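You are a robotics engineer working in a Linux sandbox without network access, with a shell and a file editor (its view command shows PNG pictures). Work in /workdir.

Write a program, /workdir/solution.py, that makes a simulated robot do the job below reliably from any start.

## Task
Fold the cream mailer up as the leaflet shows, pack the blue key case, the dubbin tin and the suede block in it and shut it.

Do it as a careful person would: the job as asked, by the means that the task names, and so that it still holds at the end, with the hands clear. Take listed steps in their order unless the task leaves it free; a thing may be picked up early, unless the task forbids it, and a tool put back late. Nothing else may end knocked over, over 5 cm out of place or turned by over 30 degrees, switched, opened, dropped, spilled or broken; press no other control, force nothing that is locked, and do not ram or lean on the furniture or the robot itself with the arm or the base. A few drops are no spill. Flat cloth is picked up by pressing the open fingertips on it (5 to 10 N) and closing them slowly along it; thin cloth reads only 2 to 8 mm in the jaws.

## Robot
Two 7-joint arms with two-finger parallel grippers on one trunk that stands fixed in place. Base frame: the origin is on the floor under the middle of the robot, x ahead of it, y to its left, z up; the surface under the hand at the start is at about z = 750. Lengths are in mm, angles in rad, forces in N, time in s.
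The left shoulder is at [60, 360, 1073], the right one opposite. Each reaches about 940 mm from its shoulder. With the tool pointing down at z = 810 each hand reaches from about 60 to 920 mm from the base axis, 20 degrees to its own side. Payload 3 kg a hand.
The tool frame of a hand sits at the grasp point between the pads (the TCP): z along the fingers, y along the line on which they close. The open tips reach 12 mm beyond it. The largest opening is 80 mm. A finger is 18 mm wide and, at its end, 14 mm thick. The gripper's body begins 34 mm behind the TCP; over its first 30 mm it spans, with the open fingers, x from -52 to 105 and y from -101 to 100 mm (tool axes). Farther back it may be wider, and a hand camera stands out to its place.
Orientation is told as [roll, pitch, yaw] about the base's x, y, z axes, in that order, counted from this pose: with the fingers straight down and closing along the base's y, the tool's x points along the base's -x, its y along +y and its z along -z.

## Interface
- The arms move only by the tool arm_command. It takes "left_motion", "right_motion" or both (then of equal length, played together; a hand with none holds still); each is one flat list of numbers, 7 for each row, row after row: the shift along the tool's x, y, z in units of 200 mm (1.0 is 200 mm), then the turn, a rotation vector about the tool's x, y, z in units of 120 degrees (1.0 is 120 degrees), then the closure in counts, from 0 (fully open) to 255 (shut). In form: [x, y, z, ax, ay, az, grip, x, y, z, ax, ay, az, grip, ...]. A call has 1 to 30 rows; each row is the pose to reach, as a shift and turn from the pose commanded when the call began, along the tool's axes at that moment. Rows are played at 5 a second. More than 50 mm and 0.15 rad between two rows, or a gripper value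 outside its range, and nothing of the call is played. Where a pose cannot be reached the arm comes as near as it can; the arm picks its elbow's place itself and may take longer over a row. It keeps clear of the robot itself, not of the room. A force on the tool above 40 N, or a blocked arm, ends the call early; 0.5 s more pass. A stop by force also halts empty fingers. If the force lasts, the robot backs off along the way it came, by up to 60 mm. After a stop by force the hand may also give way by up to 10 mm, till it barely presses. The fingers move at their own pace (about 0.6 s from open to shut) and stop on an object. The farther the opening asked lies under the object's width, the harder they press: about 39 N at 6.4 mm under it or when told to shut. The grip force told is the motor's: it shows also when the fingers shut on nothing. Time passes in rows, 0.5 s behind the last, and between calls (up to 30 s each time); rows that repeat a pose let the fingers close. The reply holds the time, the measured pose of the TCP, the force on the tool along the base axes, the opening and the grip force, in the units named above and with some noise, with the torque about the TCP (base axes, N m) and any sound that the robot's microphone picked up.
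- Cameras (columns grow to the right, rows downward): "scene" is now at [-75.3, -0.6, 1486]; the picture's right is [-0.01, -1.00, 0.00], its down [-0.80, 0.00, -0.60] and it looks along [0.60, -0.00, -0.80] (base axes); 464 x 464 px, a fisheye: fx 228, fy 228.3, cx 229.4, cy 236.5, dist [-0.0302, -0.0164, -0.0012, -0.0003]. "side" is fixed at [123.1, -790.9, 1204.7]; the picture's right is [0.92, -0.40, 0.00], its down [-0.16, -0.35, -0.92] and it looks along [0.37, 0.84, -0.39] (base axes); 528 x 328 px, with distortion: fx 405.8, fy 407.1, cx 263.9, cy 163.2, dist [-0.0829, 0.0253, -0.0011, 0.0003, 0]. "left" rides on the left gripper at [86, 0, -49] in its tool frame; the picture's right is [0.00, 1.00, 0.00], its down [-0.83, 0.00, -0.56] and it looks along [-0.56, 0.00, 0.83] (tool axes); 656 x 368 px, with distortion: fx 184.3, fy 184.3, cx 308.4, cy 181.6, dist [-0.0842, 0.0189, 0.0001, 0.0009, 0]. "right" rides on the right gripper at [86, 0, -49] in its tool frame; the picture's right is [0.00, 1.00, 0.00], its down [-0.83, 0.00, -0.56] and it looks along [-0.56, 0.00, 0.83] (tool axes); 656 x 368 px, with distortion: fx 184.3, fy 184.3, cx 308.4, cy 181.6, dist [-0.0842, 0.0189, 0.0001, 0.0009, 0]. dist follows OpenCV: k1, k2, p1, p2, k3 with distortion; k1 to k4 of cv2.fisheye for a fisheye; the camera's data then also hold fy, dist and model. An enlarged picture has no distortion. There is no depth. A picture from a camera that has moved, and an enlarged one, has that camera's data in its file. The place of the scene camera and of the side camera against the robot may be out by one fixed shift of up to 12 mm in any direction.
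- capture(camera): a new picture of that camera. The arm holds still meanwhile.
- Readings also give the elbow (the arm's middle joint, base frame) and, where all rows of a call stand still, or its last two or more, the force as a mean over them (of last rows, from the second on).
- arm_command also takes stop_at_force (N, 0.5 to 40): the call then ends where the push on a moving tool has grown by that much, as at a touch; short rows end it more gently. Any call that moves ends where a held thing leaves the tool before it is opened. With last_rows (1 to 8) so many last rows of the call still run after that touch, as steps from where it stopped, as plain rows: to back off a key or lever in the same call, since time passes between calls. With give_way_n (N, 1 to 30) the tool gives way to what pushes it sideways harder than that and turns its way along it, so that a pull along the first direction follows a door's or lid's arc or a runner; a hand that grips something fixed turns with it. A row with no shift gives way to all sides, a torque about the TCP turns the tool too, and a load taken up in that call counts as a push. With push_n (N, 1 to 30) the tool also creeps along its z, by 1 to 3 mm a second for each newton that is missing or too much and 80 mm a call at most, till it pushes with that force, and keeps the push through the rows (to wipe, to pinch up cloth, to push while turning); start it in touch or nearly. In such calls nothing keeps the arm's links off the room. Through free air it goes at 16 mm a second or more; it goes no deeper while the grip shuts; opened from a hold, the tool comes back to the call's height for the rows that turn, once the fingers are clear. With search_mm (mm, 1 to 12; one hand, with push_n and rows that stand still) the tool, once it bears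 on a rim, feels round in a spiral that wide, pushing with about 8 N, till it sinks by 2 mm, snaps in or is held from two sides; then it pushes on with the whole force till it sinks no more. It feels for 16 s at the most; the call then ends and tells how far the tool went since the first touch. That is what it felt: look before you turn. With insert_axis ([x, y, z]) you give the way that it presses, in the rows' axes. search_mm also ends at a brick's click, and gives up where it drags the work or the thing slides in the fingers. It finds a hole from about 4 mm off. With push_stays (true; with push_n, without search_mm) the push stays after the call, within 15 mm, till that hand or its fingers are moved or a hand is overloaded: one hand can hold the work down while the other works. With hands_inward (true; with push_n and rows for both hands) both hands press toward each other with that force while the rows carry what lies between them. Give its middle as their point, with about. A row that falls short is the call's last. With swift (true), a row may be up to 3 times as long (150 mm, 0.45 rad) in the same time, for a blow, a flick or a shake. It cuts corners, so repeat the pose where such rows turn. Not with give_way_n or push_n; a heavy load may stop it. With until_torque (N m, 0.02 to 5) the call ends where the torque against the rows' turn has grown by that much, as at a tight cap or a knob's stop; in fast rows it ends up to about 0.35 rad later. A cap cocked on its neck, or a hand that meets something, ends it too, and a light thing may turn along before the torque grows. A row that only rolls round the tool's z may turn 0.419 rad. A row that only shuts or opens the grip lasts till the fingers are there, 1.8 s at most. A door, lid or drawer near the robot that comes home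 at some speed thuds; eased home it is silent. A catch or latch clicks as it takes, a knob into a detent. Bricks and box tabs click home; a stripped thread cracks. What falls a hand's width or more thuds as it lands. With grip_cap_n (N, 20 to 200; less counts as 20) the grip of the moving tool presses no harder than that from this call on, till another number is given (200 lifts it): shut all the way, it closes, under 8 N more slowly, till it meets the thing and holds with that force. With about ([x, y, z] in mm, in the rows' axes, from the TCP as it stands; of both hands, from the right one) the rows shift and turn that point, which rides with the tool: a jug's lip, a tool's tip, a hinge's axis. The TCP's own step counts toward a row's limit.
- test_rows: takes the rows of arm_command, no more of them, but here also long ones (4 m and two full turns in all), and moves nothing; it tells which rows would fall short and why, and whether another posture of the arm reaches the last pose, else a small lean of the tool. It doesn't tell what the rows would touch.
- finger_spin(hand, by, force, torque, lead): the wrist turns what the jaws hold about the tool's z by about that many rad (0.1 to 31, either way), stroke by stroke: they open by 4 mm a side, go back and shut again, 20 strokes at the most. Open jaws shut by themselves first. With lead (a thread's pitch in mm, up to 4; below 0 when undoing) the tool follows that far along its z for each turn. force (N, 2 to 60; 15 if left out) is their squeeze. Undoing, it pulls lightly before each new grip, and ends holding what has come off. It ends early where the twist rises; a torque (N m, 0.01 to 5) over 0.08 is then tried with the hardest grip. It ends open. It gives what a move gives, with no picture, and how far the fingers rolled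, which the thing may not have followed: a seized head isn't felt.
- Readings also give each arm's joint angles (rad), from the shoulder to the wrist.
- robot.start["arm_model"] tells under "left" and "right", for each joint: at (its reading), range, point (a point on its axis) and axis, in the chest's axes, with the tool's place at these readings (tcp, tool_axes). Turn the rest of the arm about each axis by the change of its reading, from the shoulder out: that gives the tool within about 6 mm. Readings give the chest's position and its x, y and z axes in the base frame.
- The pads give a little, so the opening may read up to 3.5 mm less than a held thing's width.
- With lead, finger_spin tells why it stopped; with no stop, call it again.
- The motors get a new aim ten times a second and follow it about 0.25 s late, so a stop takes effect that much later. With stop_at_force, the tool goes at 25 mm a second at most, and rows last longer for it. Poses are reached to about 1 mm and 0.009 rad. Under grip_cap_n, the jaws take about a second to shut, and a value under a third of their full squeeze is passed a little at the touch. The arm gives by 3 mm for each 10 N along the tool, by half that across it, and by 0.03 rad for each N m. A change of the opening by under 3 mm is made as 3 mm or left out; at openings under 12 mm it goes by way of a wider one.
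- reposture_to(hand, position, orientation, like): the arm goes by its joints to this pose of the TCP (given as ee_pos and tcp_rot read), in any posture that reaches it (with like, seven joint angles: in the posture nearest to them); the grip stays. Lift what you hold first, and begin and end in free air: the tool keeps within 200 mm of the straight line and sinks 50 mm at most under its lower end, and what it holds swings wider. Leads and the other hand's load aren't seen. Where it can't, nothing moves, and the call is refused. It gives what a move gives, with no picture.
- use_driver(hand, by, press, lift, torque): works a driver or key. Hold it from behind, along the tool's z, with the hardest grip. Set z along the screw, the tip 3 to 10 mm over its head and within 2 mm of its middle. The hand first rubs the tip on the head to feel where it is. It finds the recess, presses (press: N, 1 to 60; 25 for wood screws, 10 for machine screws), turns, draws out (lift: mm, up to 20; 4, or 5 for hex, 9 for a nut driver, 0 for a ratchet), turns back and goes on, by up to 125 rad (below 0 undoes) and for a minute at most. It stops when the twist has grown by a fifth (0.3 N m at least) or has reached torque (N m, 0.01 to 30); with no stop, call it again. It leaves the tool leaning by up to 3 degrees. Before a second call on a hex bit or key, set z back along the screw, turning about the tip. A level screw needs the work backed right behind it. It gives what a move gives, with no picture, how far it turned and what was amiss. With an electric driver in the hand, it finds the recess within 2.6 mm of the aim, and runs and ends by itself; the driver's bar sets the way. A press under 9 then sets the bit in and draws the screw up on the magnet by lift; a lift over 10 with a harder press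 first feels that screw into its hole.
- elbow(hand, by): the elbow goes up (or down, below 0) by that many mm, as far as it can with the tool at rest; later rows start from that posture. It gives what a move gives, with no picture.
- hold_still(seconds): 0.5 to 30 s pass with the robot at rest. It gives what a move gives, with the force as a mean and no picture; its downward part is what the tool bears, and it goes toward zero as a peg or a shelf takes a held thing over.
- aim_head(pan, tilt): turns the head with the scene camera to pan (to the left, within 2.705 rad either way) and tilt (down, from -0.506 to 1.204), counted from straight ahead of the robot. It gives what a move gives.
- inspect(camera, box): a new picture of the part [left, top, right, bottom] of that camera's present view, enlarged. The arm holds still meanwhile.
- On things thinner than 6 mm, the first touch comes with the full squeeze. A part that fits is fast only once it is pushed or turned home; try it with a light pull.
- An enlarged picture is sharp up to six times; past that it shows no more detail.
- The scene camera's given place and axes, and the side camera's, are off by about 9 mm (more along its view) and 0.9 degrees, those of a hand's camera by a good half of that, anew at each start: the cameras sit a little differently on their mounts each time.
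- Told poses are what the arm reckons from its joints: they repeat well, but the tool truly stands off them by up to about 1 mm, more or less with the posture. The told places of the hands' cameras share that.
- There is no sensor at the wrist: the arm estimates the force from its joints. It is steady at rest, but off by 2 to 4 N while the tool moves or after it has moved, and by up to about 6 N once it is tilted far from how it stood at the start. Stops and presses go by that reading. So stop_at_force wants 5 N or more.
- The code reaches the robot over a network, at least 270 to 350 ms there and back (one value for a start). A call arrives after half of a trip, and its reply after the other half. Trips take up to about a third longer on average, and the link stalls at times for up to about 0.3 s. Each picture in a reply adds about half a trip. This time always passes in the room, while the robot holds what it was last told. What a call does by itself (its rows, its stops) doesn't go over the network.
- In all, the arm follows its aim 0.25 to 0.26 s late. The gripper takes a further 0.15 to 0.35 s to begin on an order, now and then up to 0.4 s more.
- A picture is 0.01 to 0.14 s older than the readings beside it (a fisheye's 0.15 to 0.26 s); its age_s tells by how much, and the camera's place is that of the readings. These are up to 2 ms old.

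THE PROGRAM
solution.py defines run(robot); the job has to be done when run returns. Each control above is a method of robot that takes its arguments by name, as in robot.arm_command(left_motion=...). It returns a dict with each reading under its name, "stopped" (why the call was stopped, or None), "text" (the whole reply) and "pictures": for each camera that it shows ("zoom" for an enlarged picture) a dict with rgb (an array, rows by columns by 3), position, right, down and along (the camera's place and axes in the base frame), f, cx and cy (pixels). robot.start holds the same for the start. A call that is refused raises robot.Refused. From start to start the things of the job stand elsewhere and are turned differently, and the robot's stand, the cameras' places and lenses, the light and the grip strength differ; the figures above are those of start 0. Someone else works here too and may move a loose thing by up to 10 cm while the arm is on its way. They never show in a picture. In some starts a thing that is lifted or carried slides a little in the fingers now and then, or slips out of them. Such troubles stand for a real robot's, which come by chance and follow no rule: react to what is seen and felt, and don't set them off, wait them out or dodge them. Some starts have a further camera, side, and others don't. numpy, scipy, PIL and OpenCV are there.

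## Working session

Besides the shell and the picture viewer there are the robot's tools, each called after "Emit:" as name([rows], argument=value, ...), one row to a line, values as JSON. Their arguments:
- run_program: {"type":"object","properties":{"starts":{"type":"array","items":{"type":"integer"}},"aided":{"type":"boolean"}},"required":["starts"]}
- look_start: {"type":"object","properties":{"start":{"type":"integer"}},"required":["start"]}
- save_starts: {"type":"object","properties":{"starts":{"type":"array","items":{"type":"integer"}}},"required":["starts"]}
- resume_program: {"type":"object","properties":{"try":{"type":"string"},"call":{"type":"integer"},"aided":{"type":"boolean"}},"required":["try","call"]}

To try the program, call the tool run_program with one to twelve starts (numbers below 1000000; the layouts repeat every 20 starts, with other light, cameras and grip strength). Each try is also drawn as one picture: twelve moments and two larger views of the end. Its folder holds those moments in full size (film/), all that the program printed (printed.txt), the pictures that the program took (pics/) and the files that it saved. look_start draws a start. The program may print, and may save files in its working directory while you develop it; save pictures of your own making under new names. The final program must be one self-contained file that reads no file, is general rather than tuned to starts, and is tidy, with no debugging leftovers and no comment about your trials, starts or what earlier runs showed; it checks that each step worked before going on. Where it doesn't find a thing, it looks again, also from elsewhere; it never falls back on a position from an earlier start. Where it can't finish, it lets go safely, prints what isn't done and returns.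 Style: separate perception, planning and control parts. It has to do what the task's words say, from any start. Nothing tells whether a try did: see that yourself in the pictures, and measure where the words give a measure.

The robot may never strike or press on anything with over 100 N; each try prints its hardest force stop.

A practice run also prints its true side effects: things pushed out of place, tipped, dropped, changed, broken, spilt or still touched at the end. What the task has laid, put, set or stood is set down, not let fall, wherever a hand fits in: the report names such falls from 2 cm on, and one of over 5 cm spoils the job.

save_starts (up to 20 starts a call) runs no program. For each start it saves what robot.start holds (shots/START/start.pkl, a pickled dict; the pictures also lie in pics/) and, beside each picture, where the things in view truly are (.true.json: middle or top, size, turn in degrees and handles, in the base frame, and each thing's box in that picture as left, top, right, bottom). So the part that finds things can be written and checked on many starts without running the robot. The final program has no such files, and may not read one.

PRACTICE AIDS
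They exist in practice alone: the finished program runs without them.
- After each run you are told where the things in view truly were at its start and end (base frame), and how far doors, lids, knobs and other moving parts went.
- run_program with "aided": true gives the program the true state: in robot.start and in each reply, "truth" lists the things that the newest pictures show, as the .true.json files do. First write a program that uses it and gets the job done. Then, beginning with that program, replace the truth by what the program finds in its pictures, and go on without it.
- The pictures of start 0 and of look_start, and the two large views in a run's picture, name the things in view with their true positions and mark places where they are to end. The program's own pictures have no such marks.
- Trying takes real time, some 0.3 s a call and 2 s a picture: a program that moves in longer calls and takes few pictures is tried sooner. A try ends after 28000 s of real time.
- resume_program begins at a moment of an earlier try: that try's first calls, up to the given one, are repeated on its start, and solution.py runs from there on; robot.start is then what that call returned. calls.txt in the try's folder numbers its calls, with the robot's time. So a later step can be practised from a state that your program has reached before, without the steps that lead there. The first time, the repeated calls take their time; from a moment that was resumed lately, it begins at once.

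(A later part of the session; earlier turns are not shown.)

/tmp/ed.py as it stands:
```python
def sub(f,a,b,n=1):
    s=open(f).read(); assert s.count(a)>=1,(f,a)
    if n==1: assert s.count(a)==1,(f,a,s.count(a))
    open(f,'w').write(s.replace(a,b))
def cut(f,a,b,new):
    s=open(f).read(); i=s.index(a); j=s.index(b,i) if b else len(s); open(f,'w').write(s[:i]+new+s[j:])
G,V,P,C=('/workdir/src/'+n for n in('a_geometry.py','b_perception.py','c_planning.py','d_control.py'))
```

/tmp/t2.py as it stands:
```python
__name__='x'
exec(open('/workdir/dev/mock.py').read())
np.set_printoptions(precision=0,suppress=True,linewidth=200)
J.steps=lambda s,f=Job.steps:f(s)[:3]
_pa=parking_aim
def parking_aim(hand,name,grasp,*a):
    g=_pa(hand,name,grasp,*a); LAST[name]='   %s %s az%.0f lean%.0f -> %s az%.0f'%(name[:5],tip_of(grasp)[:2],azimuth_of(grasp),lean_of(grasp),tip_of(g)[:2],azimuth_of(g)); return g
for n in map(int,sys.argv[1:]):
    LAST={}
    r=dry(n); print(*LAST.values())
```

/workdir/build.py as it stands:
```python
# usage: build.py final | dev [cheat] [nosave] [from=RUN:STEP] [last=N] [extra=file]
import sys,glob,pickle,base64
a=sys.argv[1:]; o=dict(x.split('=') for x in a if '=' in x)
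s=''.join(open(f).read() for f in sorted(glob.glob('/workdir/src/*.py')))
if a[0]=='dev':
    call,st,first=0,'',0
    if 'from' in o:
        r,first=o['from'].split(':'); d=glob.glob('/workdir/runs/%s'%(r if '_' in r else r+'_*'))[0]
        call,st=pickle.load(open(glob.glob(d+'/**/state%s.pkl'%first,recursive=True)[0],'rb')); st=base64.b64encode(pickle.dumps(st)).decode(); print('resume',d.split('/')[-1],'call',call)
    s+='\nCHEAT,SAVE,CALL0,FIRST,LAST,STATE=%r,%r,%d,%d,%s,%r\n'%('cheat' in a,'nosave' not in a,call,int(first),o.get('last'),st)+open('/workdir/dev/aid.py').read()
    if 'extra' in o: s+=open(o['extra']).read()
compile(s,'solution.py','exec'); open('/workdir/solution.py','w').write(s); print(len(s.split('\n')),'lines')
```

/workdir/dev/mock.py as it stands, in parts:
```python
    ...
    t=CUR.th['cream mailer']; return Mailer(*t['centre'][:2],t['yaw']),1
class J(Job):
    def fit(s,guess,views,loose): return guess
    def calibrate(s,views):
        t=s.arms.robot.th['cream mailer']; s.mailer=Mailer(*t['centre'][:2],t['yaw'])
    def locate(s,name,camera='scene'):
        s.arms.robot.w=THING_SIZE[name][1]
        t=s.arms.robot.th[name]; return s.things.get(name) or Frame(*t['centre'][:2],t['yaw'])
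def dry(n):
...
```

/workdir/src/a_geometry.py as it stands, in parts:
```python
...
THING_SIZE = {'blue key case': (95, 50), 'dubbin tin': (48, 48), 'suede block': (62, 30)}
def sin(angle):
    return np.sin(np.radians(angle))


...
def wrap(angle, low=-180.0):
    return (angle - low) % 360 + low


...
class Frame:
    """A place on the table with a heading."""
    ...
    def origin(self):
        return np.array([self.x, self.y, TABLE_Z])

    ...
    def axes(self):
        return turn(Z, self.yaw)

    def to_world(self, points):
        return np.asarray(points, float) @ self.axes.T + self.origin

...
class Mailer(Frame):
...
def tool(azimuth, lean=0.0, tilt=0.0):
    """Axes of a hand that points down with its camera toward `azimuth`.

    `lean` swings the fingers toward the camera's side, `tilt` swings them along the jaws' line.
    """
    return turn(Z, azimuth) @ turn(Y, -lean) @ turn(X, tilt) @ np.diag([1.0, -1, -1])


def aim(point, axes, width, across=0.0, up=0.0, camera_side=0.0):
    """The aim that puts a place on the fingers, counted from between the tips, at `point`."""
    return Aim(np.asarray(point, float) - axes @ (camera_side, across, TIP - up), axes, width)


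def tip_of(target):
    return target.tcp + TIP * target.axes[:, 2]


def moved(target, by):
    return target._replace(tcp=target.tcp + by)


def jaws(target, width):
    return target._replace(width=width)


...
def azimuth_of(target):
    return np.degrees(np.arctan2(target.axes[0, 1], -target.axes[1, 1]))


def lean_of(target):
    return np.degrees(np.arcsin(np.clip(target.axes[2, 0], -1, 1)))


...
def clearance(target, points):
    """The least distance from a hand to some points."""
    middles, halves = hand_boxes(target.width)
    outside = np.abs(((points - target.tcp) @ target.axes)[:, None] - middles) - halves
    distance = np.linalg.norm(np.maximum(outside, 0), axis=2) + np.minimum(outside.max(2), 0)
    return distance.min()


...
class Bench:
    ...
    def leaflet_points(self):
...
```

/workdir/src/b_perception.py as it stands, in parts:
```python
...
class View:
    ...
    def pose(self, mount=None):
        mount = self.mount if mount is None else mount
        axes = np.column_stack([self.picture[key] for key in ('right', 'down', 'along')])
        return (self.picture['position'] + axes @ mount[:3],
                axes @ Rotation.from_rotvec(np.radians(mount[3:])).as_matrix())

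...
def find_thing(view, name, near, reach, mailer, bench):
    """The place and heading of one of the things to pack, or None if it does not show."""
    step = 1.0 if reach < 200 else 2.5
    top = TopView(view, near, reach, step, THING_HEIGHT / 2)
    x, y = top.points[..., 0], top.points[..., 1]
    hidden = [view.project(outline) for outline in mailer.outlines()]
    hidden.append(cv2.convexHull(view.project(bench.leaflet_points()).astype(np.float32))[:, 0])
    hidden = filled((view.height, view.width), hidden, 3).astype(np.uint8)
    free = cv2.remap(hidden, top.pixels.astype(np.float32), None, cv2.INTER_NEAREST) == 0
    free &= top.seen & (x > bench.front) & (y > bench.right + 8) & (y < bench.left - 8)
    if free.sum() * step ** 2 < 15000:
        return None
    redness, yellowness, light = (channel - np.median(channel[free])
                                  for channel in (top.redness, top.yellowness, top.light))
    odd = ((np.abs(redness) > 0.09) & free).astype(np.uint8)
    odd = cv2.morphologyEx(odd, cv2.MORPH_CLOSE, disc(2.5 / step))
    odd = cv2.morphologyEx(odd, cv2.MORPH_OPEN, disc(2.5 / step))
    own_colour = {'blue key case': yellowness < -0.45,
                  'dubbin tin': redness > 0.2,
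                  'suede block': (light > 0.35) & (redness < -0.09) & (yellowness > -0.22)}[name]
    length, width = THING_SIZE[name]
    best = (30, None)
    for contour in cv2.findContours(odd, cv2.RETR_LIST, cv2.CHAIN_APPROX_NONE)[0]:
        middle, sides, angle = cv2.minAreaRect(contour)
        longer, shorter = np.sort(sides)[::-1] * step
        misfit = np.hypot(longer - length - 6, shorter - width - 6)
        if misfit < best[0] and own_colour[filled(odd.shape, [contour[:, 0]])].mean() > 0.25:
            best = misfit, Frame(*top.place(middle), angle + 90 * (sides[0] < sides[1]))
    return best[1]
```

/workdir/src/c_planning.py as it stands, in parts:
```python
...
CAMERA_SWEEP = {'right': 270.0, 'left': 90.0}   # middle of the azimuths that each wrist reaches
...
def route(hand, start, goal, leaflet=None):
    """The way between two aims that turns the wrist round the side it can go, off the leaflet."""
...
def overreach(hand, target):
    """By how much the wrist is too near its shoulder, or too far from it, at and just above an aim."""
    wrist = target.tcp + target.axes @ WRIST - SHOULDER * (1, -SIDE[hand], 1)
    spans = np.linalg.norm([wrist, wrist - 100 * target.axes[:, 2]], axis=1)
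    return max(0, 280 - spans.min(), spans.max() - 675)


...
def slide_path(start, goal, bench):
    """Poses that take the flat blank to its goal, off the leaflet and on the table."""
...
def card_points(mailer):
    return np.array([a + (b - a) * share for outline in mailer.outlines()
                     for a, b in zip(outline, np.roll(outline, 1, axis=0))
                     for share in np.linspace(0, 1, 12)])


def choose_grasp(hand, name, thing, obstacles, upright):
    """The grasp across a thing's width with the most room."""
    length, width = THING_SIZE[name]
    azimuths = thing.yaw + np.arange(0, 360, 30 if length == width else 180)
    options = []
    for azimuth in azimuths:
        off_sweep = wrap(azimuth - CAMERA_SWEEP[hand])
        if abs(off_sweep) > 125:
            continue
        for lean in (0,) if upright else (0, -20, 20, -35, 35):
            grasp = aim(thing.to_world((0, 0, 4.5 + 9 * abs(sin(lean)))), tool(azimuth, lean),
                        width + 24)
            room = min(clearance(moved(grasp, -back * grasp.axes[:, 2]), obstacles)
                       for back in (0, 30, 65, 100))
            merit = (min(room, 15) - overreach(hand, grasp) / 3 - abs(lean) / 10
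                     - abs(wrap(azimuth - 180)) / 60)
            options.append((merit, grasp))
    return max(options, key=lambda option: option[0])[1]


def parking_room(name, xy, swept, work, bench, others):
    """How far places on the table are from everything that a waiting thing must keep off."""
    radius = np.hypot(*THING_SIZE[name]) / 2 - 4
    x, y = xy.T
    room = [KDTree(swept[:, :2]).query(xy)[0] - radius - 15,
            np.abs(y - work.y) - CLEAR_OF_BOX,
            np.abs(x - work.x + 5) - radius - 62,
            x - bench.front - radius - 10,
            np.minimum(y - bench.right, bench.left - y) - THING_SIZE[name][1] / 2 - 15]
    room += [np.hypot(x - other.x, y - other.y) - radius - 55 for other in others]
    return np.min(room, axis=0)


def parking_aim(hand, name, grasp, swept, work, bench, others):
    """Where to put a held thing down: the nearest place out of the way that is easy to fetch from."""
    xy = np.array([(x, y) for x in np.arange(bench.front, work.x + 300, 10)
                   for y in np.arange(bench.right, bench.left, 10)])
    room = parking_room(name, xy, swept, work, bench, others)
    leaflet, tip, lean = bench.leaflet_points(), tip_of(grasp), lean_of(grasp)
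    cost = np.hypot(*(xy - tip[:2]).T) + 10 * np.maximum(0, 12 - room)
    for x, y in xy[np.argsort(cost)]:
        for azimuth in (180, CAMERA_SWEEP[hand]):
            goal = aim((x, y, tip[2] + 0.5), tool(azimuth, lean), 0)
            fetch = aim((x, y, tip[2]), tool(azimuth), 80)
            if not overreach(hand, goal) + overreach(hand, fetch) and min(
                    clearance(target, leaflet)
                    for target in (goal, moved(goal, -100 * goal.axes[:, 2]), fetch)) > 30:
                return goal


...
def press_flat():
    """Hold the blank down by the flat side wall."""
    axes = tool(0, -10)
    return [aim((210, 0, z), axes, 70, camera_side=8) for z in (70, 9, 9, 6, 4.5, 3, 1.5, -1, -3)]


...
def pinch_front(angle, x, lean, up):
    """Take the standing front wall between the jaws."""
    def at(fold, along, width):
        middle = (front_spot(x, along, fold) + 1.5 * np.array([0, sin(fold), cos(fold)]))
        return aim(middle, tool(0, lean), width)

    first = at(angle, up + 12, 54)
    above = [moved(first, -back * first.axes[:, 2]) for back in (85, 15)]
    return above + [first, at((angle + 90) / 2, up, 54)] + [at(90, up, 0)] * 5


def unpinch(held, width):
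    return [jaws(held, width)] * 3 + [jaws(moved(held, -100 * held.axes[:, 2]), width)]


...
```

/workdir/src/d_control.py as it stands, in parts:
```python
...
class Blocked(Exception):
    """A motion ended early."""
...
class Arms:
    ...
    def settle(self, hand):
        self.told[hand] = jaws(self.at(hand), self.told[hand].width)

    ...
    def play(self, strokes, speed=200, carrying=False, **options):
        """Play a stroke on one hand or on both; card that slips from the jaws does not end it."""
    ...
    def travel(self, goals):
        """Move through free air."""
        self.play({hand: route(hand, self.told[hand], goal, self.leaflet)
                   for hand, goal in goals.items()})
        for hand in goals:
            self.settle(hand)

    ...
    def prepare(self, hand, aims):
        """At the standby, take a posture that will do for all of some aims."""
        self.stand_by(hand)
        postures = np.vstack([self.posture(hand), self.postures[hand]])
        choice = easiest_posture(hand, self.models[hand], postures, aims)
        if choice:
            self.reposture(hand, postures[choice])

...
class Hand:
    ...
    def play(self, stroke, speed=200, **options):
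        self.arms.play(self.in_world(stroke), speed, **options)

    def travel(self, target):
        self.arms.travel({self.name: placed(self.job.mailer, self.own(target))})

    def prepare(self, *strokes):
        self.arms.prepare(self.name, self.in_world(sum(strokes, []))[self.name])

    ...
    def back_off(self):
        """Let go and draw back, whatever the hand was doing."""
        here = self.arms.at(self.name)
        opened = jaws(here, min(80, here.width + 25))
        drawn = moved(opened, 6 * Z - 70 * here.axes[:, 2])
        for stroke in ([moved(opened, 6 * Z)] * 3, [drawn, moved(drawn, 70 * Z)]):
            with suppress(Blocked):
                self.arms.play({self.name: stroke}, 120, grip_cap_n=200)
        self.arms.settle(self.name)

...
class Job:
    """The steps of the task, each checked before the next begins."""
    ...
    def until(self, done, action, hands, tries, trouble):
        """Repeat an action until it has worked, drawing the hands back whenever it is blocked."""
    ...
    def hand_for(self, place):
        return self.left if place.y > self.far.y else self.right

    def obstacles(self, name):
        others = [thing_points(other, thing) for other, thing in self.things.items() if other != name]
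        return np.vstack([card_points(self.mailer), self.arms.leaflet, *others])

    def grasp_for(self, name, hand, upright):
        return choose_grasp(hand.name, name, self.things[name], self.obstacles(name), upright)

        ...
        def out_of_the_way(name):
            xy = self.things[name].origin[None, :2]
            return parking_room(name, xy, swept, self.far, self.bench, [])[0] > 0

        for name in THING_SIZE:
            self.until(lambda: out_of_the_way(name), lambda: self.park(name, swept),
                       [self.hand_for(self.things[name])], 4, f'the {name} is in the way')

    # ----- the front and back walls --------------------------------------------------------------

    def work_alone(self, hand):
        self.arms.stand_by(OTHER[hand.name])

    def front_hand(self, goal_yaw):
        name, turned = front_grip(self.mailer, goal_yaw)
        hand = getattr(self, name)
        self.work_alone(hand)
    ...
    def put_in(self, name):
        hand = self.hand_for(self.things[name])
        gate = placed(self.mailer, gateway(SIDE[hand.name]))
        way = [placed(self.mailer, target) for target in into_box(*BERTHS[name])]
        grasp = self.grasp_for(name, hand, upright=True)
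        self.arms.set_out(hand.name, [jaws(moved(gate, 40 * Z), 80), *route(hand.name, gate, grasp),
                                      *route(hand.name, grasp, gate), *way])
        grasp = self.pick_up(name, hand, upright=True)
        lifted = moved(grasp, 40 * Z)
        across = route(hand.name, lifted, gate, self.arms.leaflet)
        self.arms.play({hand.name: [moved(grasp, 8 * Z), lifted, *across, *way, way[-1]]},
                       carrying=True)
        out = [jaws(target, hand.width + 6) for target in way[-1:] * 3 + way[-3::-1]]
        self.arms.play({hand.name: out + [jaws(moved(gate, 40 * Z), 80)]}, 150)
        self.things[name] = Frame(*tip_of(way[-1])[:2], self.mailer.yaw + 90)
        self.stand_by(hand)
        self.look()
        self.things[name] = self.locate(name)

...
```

```bash
cd /workdir; python3 - <<'E'
exec(open('/tmp/ed.py').read())
cut(P,"def choose_grasp(","def parking_room(",'''# A way to take a thing: the aim with open jaws, the thing's size between them, and how easy it is.
Grasp = namedtuple('Grasp', 'open span merit')


def choose_grasp(hand, name, thing, obstacles, to_pack):
    """The grasp with the most room. To be packed, a thing is held upright and across its width."""
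    length, width = THING_SIZE[name]
    options = []
    for heading in range(0, 360, 30 if length == width else 90):
        azimuth, span = thing.yaw + heading, length if heading % 180 else width
        if abs(wrap(azimuth - CAMERA_SWEEP[hand])) > 125 or span > (width if to_pack else 65):
            continue
        for lean in (0,) if to_pack else (0, -20, 20, -35, 35):
            target = aim(thing.to_world((0, 0, 4.5 + 9 * abs(sin(lean)))), tool(azimuth, lean),
                         min(80, span + 24))
            room = min(clearance(drawn_back(target, by), obstacles) for by in (0, 30, 65, 100))
            merit = (min(room, 15) - overreach(hand, target) / 3 - abs(lean) / 10
                     - abs(wrap(azimuth - 180)) / 60 - (span - width) / 8)
            options.append(Grasp(target, span, merit))
    return max(options, key=lambda grasp: grasp.merit)


''')
sub(G,'''def jaws(target, width):''','''def drawn_back(target, by):
    return moved(target, -by * target.axes[:, 2])


def jaws(target, width):''')
sub(P,'''    leaflet, tip, lean = bench.leaflet_points(), tip_of(grasp), lean_of(grasp)
''','''    leaflet, tip, lean = bench.leaflet_points(), tip_of(grasp.open), lean_of(grasp.open)
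    azimuths = [180, CAMERA_SWEEP[hand]]
    fetched = azimuths if grasp.span == THING_SIZE[name][1] else azimuths[::-1]
''')
sub(P,'''        for azimuth in (180, CAMERA_SWEEP[hand]):
            goal = aim((x, y, tip[2] + 0.5), tool(azimuth, lean), 0)
            fetch = aim((x, y, tip[2]), tool(azimuth), 80)
            if not overreach(hand, goal) + overreach(hand, fetch) and min(
                    clearance(target, leaflet)
                    for target in (goal, moved(goal, -100 * goal.axes[:, 2]), fetch)) > 30:
''','''        for azimuth, later in zip(azimuths, fetched):
            goal = aim((x, y, tip[2] + 0.5), tool(azimuth, lean), 0)
            fetch = aim((x, y, tip[2]), tool(later), 80)
            if not overreach(hand, goal) + overreach(hand, fetch) and min(
                    clearance(target, leaflet) for target in (goal, drawn_back(goal, 100), fetch)) > 30:
''')
sub(P,"above = [moved(first, -back * first.axes[:, 2]) for back in (85, 15)]","above = [drawn_back(first, by) for by in (85, 15)]")
sub(P,"[jaws(moved(held, -100 * held.axes[:, 2]), width)]","[jaws(drawn_back(held, 100), width)]")
sub(P,"axes = tool(0, -10)","axes = tool(16, -10)")
sub(P,"aim((210, 0, z), axes, 70, camera_side=8)","aim((208, 0, z), axes, 70, camera_side=8)")
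cut(C,"    def grasp_for(","    # ----- the front and back",'''    def grasp_for(self, name, to_pack):
        thing = self.things[name]
        return choose_grasp(self.hand_for(thing).name, name, thing, self.obstacles(name), to_pack)

    def pick_up(self, name, hand, to_pack):
        """Look at a thing from just above it and take it between the jaws."""
        for _ in range(4):
            before = self.things[name]
            self.arms.travel({hand.name: drawn_back(self.grasp_for(name, to_pack).open, 100)})
            self.things[name] = self.locate(name, hand.name)
            if self.hand_for(self.things[name]) is not hand:
                raise Blocked(f'the {name} lies on the other side')
            if np.linalg.norm(self.things[name].origin - before.origin) < 20:
                break
        grasp = self.grasp_for(name, to_pack)
        self.arms.travel({hand.name: drawn_back(grasp.open, 60)})
        self.arms.play({hand.name: [drawn_back(grasp.open, 22)] * 2})
        self.arms.play({hand.name: [grasp.open] + [jaws(grasp.open, 0)] * 4}, 50, grip_cap_n=200)
        if abs(hand.width - grasp.span + 1.5) > 5:
            raise Blocked(f'the jaws missed the {name}')
        return grasp

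    def park(self, name, swept):
        def place_for(grasp):
            others = [thing for other, thing in self.things.items() if other != name]
            return parking_aim(hand.name, name, grasp, swept, self.far, self.bench, others)

        hand = self.hand_for(self.things[name])
        self.work_alone(hand)
        grasp = self.grasp_for(name, to_pack=False)
        self.arms.prepare(hand.name, route(hand.name, grasp.open, place_for(grasp)))
        grasp = self.pick_up(name, hand, to_pack=False)
        held, goal = jaws(grasp.open, 0), place_for(grasp)
        across = route(hand.name, moved(held, 32 * Z), moved(goal, 32 * Z), self.arms.leaflet)
        self.arms.play({hand.name: [moved(held, 8 * Z), moved(held, 32 * Z), *across,
                                    moved(goal, 8 * Z), goal]}, carrying=True)
        self.things[name] = Frame(*tip_of(goal)[:2], 0.0)
        opened = jaws(goal, grasp.open.width)
        self.arms.play({hand.name: [opened] * 3 + [drawn_back(opened, 100)]})
        self.arms.settle(hand.name)
        self.things[name] = self.locate(name, hand.name)

    def clear_place(self):
        """Move the things that lie where the blank or the hands will go, or are hard to take."""
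        poses = slide_path(self.mailer, self.near, self.bench) + [self.mailer, self.far]
        swept = np.vstack([card_points(Mailer(pose.x, pose.y, pose.yaw))[::3] for pose in poses])

        def out_of_the_way(name):
            xy = self.things[name].origin[None, :2]
            return (parking_room(name, xy, swept, self.far, self.bench, [])[0] > 0
                    and self.grasp_for(name, to_pack=True).merit > 5)

        for name in THING_SIZE:
            self.until(lambda: out_of_the_way(name), lambda: self.park(name, swept),
                       [self.hand_for(self.things[name])], 4, f'the {name} is in the way')

''')
sub(C,'''        grasp = self.grasp_for(name, hand, upright=True)
''','''        grasp = self.grasp_for(name, to_pack=True).open
''')
sub(C,"grasp = self.pick_up(name, hand, upright=True)","grasp = jaws(self.pick_up(name, hand, to_pack=True).open, 0)")
sub(C,"drawn = moved(opened, 6 * Z - 70 * here.axes[:, 2])","drawn = drawn_back(moved(opened, 6 * Z), 70)")
sub('/workdir/dev/mock.py',"        s.arms.robot.w=THING_SIZE[name][1]\n","")
sub('/workdir/dev/mock.py',"class J(Job):\n","""class J(Job):
    def grasp_for(s,name,to_pack):
        g=Job.grasp_for(s,name,to_pack); s.arms.robot.w=g.span; return g
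    def park(s,name,swept):
        Job.park(s,name,swept); h=s.hand_for(s.things[name]); s.things[name].yaw=azimuth_of(s.arms.told[h.name])+(90 if s.arms.told[h.name].width==80 else 0)
""")
E
sed -i 's/tip_of(grasp)\[:2\],azimuth_of(grasp),lean_of(grasp)/tip_of(grasp.open)[:2],azimuth_of(grasp.open),lean_of(grasp.open)/' /tmp/t2.py
(python3 /tmp/t2.py 0 2 3 6 > /tmp/m1.txt &  python3 /tmp/t2.py 10 11 12 16 17 > /tmp/m2.txt; wait); cat /tmp/m1.txt /tmp/m2.txt | sed 's/calls.*leaflet//'; python3 build.py dev cheat
```

```text
0  (68, 'park:1367') near 304 far 427 y 0 l hold_flat:1450 8/j4; l hold_flat:1451 9/j4; r crease:1477 7/j4
   dubbi [ 428. -261.] az-167 lean0 -> [ 526. -270.] az180
2  (15, 'pick_up:1350') near 299 far 441 y 0 l hold_flat:1450 8/j4; l hold_flat:1451 9/j4; r crease:1477 6/j4
   blue  [455. 370.] az37 lean0 -> [566. 374.] az180    dubbi [ 631. -185.] az-162 lean-20 -> [ 626. -276.] az-90    suede [ 429. -212.] az-159 lean0 -> [ 536. -296.] az180
3  (13, 'park:1367') near 389 far 490 y 90 
   blue  [667. 376.] az166 lean0 -> [668. 410.] az180    dubbi [ 491. -146.] az174 lean0 -> [ 598. -190.] az180    suede [ 702. -169.] az-173 lean0 -> [ 698. -190.] az-90
6  (23, 'park:1367') near 367 far 490 y 48 l hold_flat:1450 5/j4; l hold_flat:1451 6/j4
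   blue  [502. 341.] az118 lean0 -> [608. 342.] az180    dubbi [ 621. -203.] az-169 lean0 -> [ 618. -228.] az180    suede [747. -97.] az-109 lean-20 -> [ 718. -228.] az180
10  (12, 'park:1367') near 336 far 461 y 0 r park:1367 9/j4; r park:1371 6/j4; r park:1363 8/j4; r crease:1477 5/j4
   dubbi [ 397. -253.] az164 lean0 -> [ 346. -292.] az-90    suede [ 597. -233.] az-110 lean0 -> [ 596. -272.] az180
11  (92, 'park:1367') near 430 far 490 y 0 r hook:1466 9/j7
   blue  [537. 274.] az133 lean0 -> [612. 272.] az180    dubbi [ 462. -381.] az165 lean0 -> [ 592. -378.] az180    suede [ 774. -329.] az-153 lean0 -> [ 782. -348.] az180
12  (26, 'park:1367') near 355 far 479 y 0 
   blue  [549. 298.] az-177 lean0 -> [606. 302.] az180    dubbi [ 489. -299.] az176 lean0 -> [ 586. -298.] az180
16  (51, 'pick_up:1350') near 347 far 487 y 0 l hold_flat:1450 6/j4; l hold_flat:1451 6/j4
   dubbi [ 486. -256.] az161 lean0 -> [ 372. -284.] az-90    suede [ 556. -249.] az-103 lean0 -> [ 592. -274.] az180
17  (3, 'pick_up:1350') near 349 far 475 y 0 r park:1371 10/j4; r hook:1465 2/j4; l hold_flat:1450 6/j4; l hold_flat:1451 6/j4
   dubbi [ 423. -266.] az-114 lean0 -> [ 364. -276.] az-90    suede [ 618. -174.] az-65 lean35 -> [ 564. -266.] az-90
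1821 lines
```

```bash
cd /workdir; cat > /tmp/t.py <<'E'
__name__='x'
exec(open('/workdir/dev/mock.py').read().replace("            options.append(Grasp","            options.append(Grasp"))
np.set_printoptions(precision=0,suppress=True,linewidth=200)
J.steps=lambda s,f=Job.steps:f(s)[:1]
r=dry(17); j=r.job; print(j.bench.foot.ravel()); name='suede block'; th=j.things[name]
for heading in range(0,360,90):
    az=th.yaw+heading
    for lean in (0,-20,20,-35,35):
        t=aim(th.to_world((0,0,4.5+9*abs(sin(lean)))),tool(az,lean),80 if heading%180 else 54)
        print(round(wrap(az)),lean,[[round(clearance(drawn_back(t,b),o)) for b in(0,30,65,100)] for o in (j.arms.leaflet,card_points(j.mailer))],round(overreach('right',t)))
E
python3 /tmp/t.py
```

```text
17 calls 4 pics 5 time 20 resets 0 leaflet (999, '') near 349 far 475 y 0 
[ 686. -273.  768.  157.]
-155 0 [[13, 18, 26, 33], [4, 33, 68, 103]] 0
-155 -20 [[28, 42, 58, 75], [7, 34, 67, 100]] 0
-155 20 [[-5, -5, -6, -8], [5, 34, 67, 101]] 0
-155 -35 [[40, 59, 83, 107], [8, 31, 44, 68]] 0
-155 35 [[-44, -48, -48, -48], [6, 32, 64, 90]] 23
-65 0 [[2, 7, 12, 18], [49, 60, 85, 115]] 0
-65 -20 [[-10, -9, -9, -9], [52, 69, 98, 130]] 0
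-65 20 [[10, 21, 34, 48], [32, 52, 71, 99]] 0
-65 -35 [[-17, -21, -24, -24], [53, 75, 106, 139]] 0
-65 35 [[18, 33, 50, 67], [16, 41, 59, 85]] 0
25 0 [[-1, 5, 11, 17], [4, 33, 68, 103]] 8
25 -20 [[-13, -15, -15, -19], [5, 34, 67, 101]] 105
25 20 [[23, 36, 52, 68], [7, 34, 67, 100]] 0
25 -35 [[-44, -48, -48, -48], [6, 32, 64, 90]] 173
25 35 [[40, 59, 83, 107], [8, 31, 61, 94]] 0
115 0 [[2, 7, 12, 18], [49, 60, 85, 115]] 0
115 -20 [[10, 21, 34, 48], [13, 43, 71, 99]] 0
115 20 [[-10, -9, -9, -9], [52, 69, 98, 130]] 0
115 -35 [[18, 33, 50, 67], [-10, 17, 41, 68]] 0
115 35 [[-17, -21, -24, -24], [53, 75, 106, 139]] 0
```

```bash
cd /workdir; cat src/*.py | sed -n 1350p; cat >> /tmp/t.py <<'E'
print('----')
J.steps=lambda s,f=Job.steps:f(s)[:2]
r=dry(17)
for h,t,a,m in r.trace:
    c=clearance(a,r.job.arms.leaflet)
    if c<30: print(t,round(c),tip_of(a),round(azimuth_of(a)),round(lean_of(a)),a.width)
E
python3 /tmp/t.py | sed -n '/----/,$p'
```

```text
        self.arms.play({hand.name: [grasp.open] + [jaws(grasp.open, 0)] * 4}, 50, grip_cap_n=200)
----
17 calls 17 pics 5 time 49 resets 2 leaflet (3, 'pick_up:1350') near 349 far 475 y 0 r park:1371 10/j4
pick_up:1349 29 [ 613. -163.  778.] -65 35 80.0
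pick_up:1349 29 [ 613. -163.  778.] -65 35 80.0
pick_up:1350 25 [ 614. -166.  772.] -65 35 80.0
pick_up:1350 22 [ 616. -170.  766.] -65 35 80.0
pick_up:1350 18 [ 618. -174.  760.] -65 35 80.0
pick_up:1350 18 [ 618. -174.  760.] -65 35 0.0
pick_up:1350 18 [ 618. -174.  760.] -65 35 0.0
pick_up:1350 18 [ 618. -174.  760.] -65 35 0.0
pick_up:1350 18 [ 618. -174.  760.] -65 35 0.0
park:1367 21 [ 618. -174.  768.] -65 35 0.0
park:1367 25 [ 618. -174.  792.] -65 35 0.0
park:1367 27 [ 605. -197.  792.] -71 35 0.0
```

```bash
cd /workdir; df -h . | tail -1; du -sh runs runs/044_start17
```

```text
/dev/vda        252G  1.8G   80G   3% /
370M	runs
```

Emit:
run_program(starts=[20,22,23,24,26,29,30,31,34,37,38,39], aided=true)

```text
start 20: the program ran to its end; ended at 315 s after 165 calls; force stops 3, the hardest at 40 N; side effects: none; picture: runs/045_start20/film.png
truly, at the start (base frame, mm): cream mailer middle [408.0, 44.0, 751.0], turned -112.0 degrees; blue key case middle [676.0, 262.0, 758.0], turned 77.0 degrees; cream mailer inside top [412.0, 42.0, 753.0], turned -112.0 degrees; dubbin tin middle [428.0, -261.0, 758.0], turned 13.0 degrees; suede block middle [553.0, -365.0, 758.0], turned -113.0 degrees; cream mailer left inner wall middle [481.0, 220.0, 751.0], turned to 0.0 degrees (shut 90.0, open 0.0); cream mailer left wall top middle [468.0, 189.0, 751.0], turned to 0.0 degrees (shut 90.0, open 0.0); cream mailer left back ear middle [531.0, 117.0, 751.0], turned to 0.0 degrees (shut 90.0, open 0.0); cream mailer left outer wall middle [455.0, 158.0, 751.0], turned to -0.0 degrees (shut 90.0, open 0.0); cream mailer left lid wing middle [608.0, 74.0, 751.0], turned to 0.0 degrees (shut 90.0, open 0.0); cream mailer left front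 ear middle [373.0, 182.0, 751.0], turned to -0.0 degrees (shut 90.0, open 0.0); cream mailer back wall middle [489.0, 10.0, 751.0], turned to -0.0 degrees (shut 90.0, open 0.0); cream mailer lid middle [567.0, -22.0, 751.0], turned to -0.0 degrees (shut 90.0, open 0.0); leaflet middle [773.0, -80.0, 895.0], turned -101.0 degrees; cream mailer right lid wing middle [528.0, -119.0, 751.0], turned to 0.0 degrees (shut 90.0, open 0.0); cream mailer tuck flap middle [643.0, -53.0, 751.0], turned to -0.0 degrees (shut 90.0, open 0.0)
truly, at the end (base frame, mm): cream mailer middle [457.0, 1.0, 752.0], turned -90.0 degrees; blue key case middle [676.0, 262.0, 758.0], turned 77.0 degrees; cream mailer inside top [461.0, 1.0, 753.0], turned -90.0 degrees; dubbin tin middle [341.0, -288.0, 758.0], turned 90.0 degrees; suede block middle [553.0, -365.0, 758.0], turned -113.0 degrees; cream mailer left inner wall middle [458.0, 192.0, 752.0], turned to 0.0 degrees (shut 90.0, open 0.0); cream mailer left wall top middle [458.0, 159.0, 752.0], turned to -0.0 degrees (shut 90.0, open 0.0); cream mailer left front ear middle [386.0, 116.0, 777.0], turned to -0.0 degrees (shut 90.0, open 0.0); cream mailer left outer wall middle [458.0, 125.0, 752.0], turned to 0.0 degrees (shut 90.0, open 0.0); cream mailer left back ear middle [539.0, 115.0, 767.0], turned to 0.1 degrees (shut 90.0, open 0.0); cream mailer left lid wing middle [614.0, 105.0, 812.0], turned to 0.2 degrees (shut 90.0, open 0.0); cream mailer front wall middle [385.0, 1.0, 777.0], turned to 59.2 degrees (shut 90.0, open 0.0); cream mailer back wall middle [540.0, 1.0, 767.0], turned to 31.4 degrees (shut 90.0, open 0.0); cream mailer lid middle [613.0, 0.0, 812.0], turned to -0.4 degrees (shut 90.0, open 0.0); cream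 mailer right lid wing middle [613.0, -104.0, 812.0], turned to 0.3 degrees (shut 90.0, open 0.0); cream mailer right back ear middle [538.0, -114.0, 767.0], turned to 1.0 degrees (shut 90.0, open 0.0)
truly, parts that move: cream mailer left inner wall turns from 90 (shut) to 0 (open) degrees: 0 at the start, 0 to 0.3 on the way, 0 at the end; cream mailer left wall top turns from 90 (shut) to 0 (open) degrees: 0 at the start, -0.3 to 0.2 on the way, -0 at the end; cream mailer left back ear turns from 90 (shut) to 0 (open) degrees: 0 at the start, 0 to 0.1 on the way, 0.1 at the end; cream mailer left outer wall turns from 90 (shut) to 0 (open) degrees: -0 at the start, -0.6 to 0.1 on the way, 0 at the end; cream mailer left lid wing turns from 90 (shut) to 0 (open) degrees: 0 at the start, 0 to 0.2 on the way, 0.2 at the end; cream mailer left front ear turns from 90 (shut) to 0 (open) degrees: -0 at the start, -0 to -0 on the way, -0 at the end; cream mailer back wall turns from 90 (shut) to 0 (open) degrees: -0 at the start, -0 to 72.2 on the way, 31.4 at the end; cream mailer lid turns from 90 (shut) to 0 (open) degrees: -0 at the start, -0.4 to 12 on the way, -0.4 at the end
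FAILED step 4 the right back ear springs back call 161

start 22: the program ran to its end; ended at 248 s after 118 calls; force stops 0; side effects: none; picture: runs/045_start22/film.png
truly, at the start (base frame, mm): cream mailer middle [419.0, 71.0, 751.0], turned -57.0 degrees; blue key case middle [455.0, 370.0, 758.0], turned -143.0 degrees; cream mailer inside top [423.0, 74.0, 753.0], turned -57.0 degrees; dubbin tin middle [631.0, -185.0, 758.0], turned -42.0 degrees; suede block middle [429.0, -212.0, 758.0], turned -159.0 degrees; cream mailer right inner wall middle [524.0, -88.0, 751.0], turned to 0.0 degrees (shut 90.0, open 0.0); cream mailer left lid wing middle [506.0, 254.0, 751.0], turned to 0.0 degrees (shut 90.0, open 0.0); cream mailer right wall top middle [506.0, -60.0, 751.0], turned to 0.0 degrees (shut 90.0, open 0.0); cream mailer left back ear middle [428.0, 215.0, 751.0], turned to 0.0 degrees (shut 90.0, open 0.0); cream mailer lid middle [563.0, 166.0, 751.0], turned to -0.0 degrees (shut 90.0, open 0.0); cream mailer right outer wall middle [487.0, -32.0, 751.0], turned to -0.0 degrees (shut 90.0, open 0.0); cream mailer right front ear middle [411.0, -72.0, 751.0], turned to -0.0 degrees (shut 90.0, open 0.0); cream mailer back wall middle [492.0, 119.0, 751.0], turned to -0.0 degrees (shut 90.0, open 0.0); cream mailer tuck flap middle [631.0, 211.0, 751.0], turned to -0.0 degrees (shut 90.0, open 0.0); cream mailer left outer wall middle [351.0, 175.0, 751.0], turned to -0.0 degrees (shut 90.0, open 0.0); cream mailer right back ear middle [554.0, 23.0, 751.0], turned to 0.0 degrees (shut 90.0, open 0.0)
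truly, at the end (base frame, mm): cream mailer middle [368.0, 2.0, 752.0], turned -90.0 degrees; blue key case middle [356.0, 371.0, 758.0], turned -90.0 degrees; cream mailer inside top [372.0, 2.0, 753.0], turned -90.0 degrees; dubbin tin middle [627.0, -277.0, 758.0], turned -30.0 degrees; suede block middle [376.0, -278.0, 758.0], turned -90.0 degrees; cream mailer front wall middle [296.0, 2.0, 777.0], turned to 59.0 degrees (shut 90.0, open 0.0); cream mailer left front ear middle [297.0, 117.0, 777.0], turned to 0.0 degrees (shut 90.0, open 0.0); cream mailer left inner wall middle [368.0, 193.0, 752.0], turned to 0.2 degrees (shut 90.0, open 0.0); cream mailer left wall top middle [368.0, 159.0, 752.0], turned to -0.1 degrees (shut 90.0, open 0.0); cream mailer right front ear middle [296.0, -113.0, 776.0], turned to 0.0 degrees (shut 90.0, open 0.0); cream mailer left outer wall middle [368.0, 126.0, 752.0], turned to -0.1 degrees (shut 90.0, open 0.0); cream mailer left back ear middle [454.0, 116.0, 752.0], turned to 0.2 degrees (shut 90.0, open 0.0); cream mailer right outer wall middle [368.0, -122.0, 752.0], turned to 0.0 degrees (shut 90.0, open 0.0); cream mailer back wall middle [455.0, 2.0, 752.0], turned to -0.0 degrees (shut 90.0, open 0.0); cream mailer right wall top middle [368.0, -156.0, 752.0], turned to 0.0 degrees (shut 90.0, open 0.0); cream mailer left lid wing middle [541.0, 106.0, 752.0], turned to 0.1 degrees (shut 90.0, open 0.0)
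truly, parts that move: cream mailer right inner wall turns from 90 (shut) to 0 (open) degrees: 0 at the start, 0 to 0 on the way, 0 at the end; cream mailer left lid wing turns from 90 (shut) to 0 (open) degrees: 0 at the start, 0 to 0.1 on the way, 0.1 at the end; cream mailer right wall top turns from 90 (shut) to 0 (open) degrees: 0 at the start, 0 to 0 on the way, 0 at the end; cream mailer left back ear turns from 90 (shut) to 0 (open) degrees: 0 at the start, 0 to 0.2 on the way, 0.2 at the end; cream mailer lid turns from 90 (shut) to 0 (open) degrees: -0 at the start, -0 to 0.1 on the way, 0 at the end; cream mailer right outer wall turns from 90 (shut) to 0 (open) degrees: -0 at the start, -0 to 0.1 on the way, 0 at the end; cream mailer right front ear turns from 90 (shut) to 0 (open) degrees: -0 at the start, -0 to -0 on the way, 0 at the end; cream mailer back wall turns from 90 (shut) to 0 (open) degrees: -0 at the start, -0.1 to -0 on the way, -0 at the end
FAILED step 2 the front wall springs back call 114

start 23: the program ran to its end; ended at 574 s after 267 calls; force stops 3, the hardest at 40 N; side effects: none; picture: runs/045_start23/film.png
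truly, at the start (base frame, mm): cream mailer middle [492.0, 107.0, 751.0], turned -52.0 degrees; blue key case middle [667.0, 376.0, 758.0], turned 166.0 degrees; cream mailer inside top [495.0, 110.0, 753.0], turned -52.0 degrees; dubbin tin middle [491.0, -146.0, 758.0], turned 54.0 degrees; suede block middle [702.0, -169.0, 758.0], turned 7.0 degrees; cream mailer right inner wall middle [611.0, -43.0, 751.0], turned to 0.0 degrees (shut 90.0, open 0.0); cream mailer right wall top middle [590.0, -16.0, 751.0], turned to 0.0 degrees (shut 90.0, open 0.0); cream mailer right outer wall middle [569.0, 10.0, 751.0], turned to -0.0 degrees (shut 90.0, open 0.0); cream mailer right front ear middle [496.0, -36.0, 751.0], turned to -0.0 degrees (shut 90.0, open 0.0); cream mailer left lid wing middle [563.0, 297.0, 751.0], turned to 0.0 degrees (shut 90.0, open 0.0); cream mailer left back ear middle [488.0, 251.0, 751.0], turned to 0.0 degrees (shut 90.0, open 0.0); cream mailer right back ear middle [630.0, 70.0, 751.0], turned to 0.0 degrees (shut 90.0, open 0.0); cream mailer left wall top middle [394.0, 231.0, 751.0], turned to 0.0 degrees (shut 90.0, open 0.0); cream mailer left outer wall middle [415.0, 205.0, 751.0], turned to -0.0 degrees (shut 90.0, open 0.0); cream mailer left inner wall middle [374.0, 257.0, 751.0], turned to 0.0 degrees (shut 90.0, open 0.0); cream mailer lid middle [627.0, 214.0, 751.0], turned to -0.0 degrees (shut 90.0, open 0.0)
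truly, at the end (base frame, mm): cream mailer middle [495.0, 91.0, 751.0], turned -88.0 degrees; blue key case middle [680.0, 407.0, 758.0], turned -180.0 degrees; cream mailer inside top [499.0, 92.0, 753.0], turned -88.0 degrees; dubbin tin middle [590.0, -192.0, 758.0], turned 60.0 degrees; suede block middle [701.0, -193.0, 758.0], turned 90.0 degrees; cream mailer left lid wing middle [565.0, 198.0, 867.0], turned to 0.2 degrees (shut 90.0, open 0.0); cream mailer tuck flap middle [568.0, 94.0, 946.0], turned to 25.3 degrees (shut 90.0, open 0.0); cream mailer left inner wall middle [490.0, 282.0, 753.0], turned to 0.3 degrees (shut 90.0, open 0.0); cream mailer left wall top middle [491.0, 249.0, 752.0], turned to 0.7 degrees (shut 90.0, open 0.0); cream mailer left back ear middle [529.0, 187.0, 784.0], turned to 78.9 degrees (shut 90.0, open 0.0); cream mailer left front ear middle [456.0, 182.0, 784.0], turned to 85.5 degrees (shut 90.0, open 0.0); cream mailer left outer wall middle [492.0, 215.0, 752.0], turned to 0.4 degrees (shut 90.0, open 0.0); cream mailer right lid wing middle [571.0, -11.0, 867.0], turned to 0.1 degrees (shut 90.0, open 0.0); cream mailer lid middle [568.0, 94.0, 866.0], turned to -0.4 degrees (shut 90.0, open 0.0); cream mailer right inner wall middle [499.0, -22.0, 817.0], turned to 55.0 degrees (shut 90.0, open 0.0); cream mailer back wall middle [556.0, 93.0, 782.0], turned to 82.0 degrees (shut 90.0, open 0.0)
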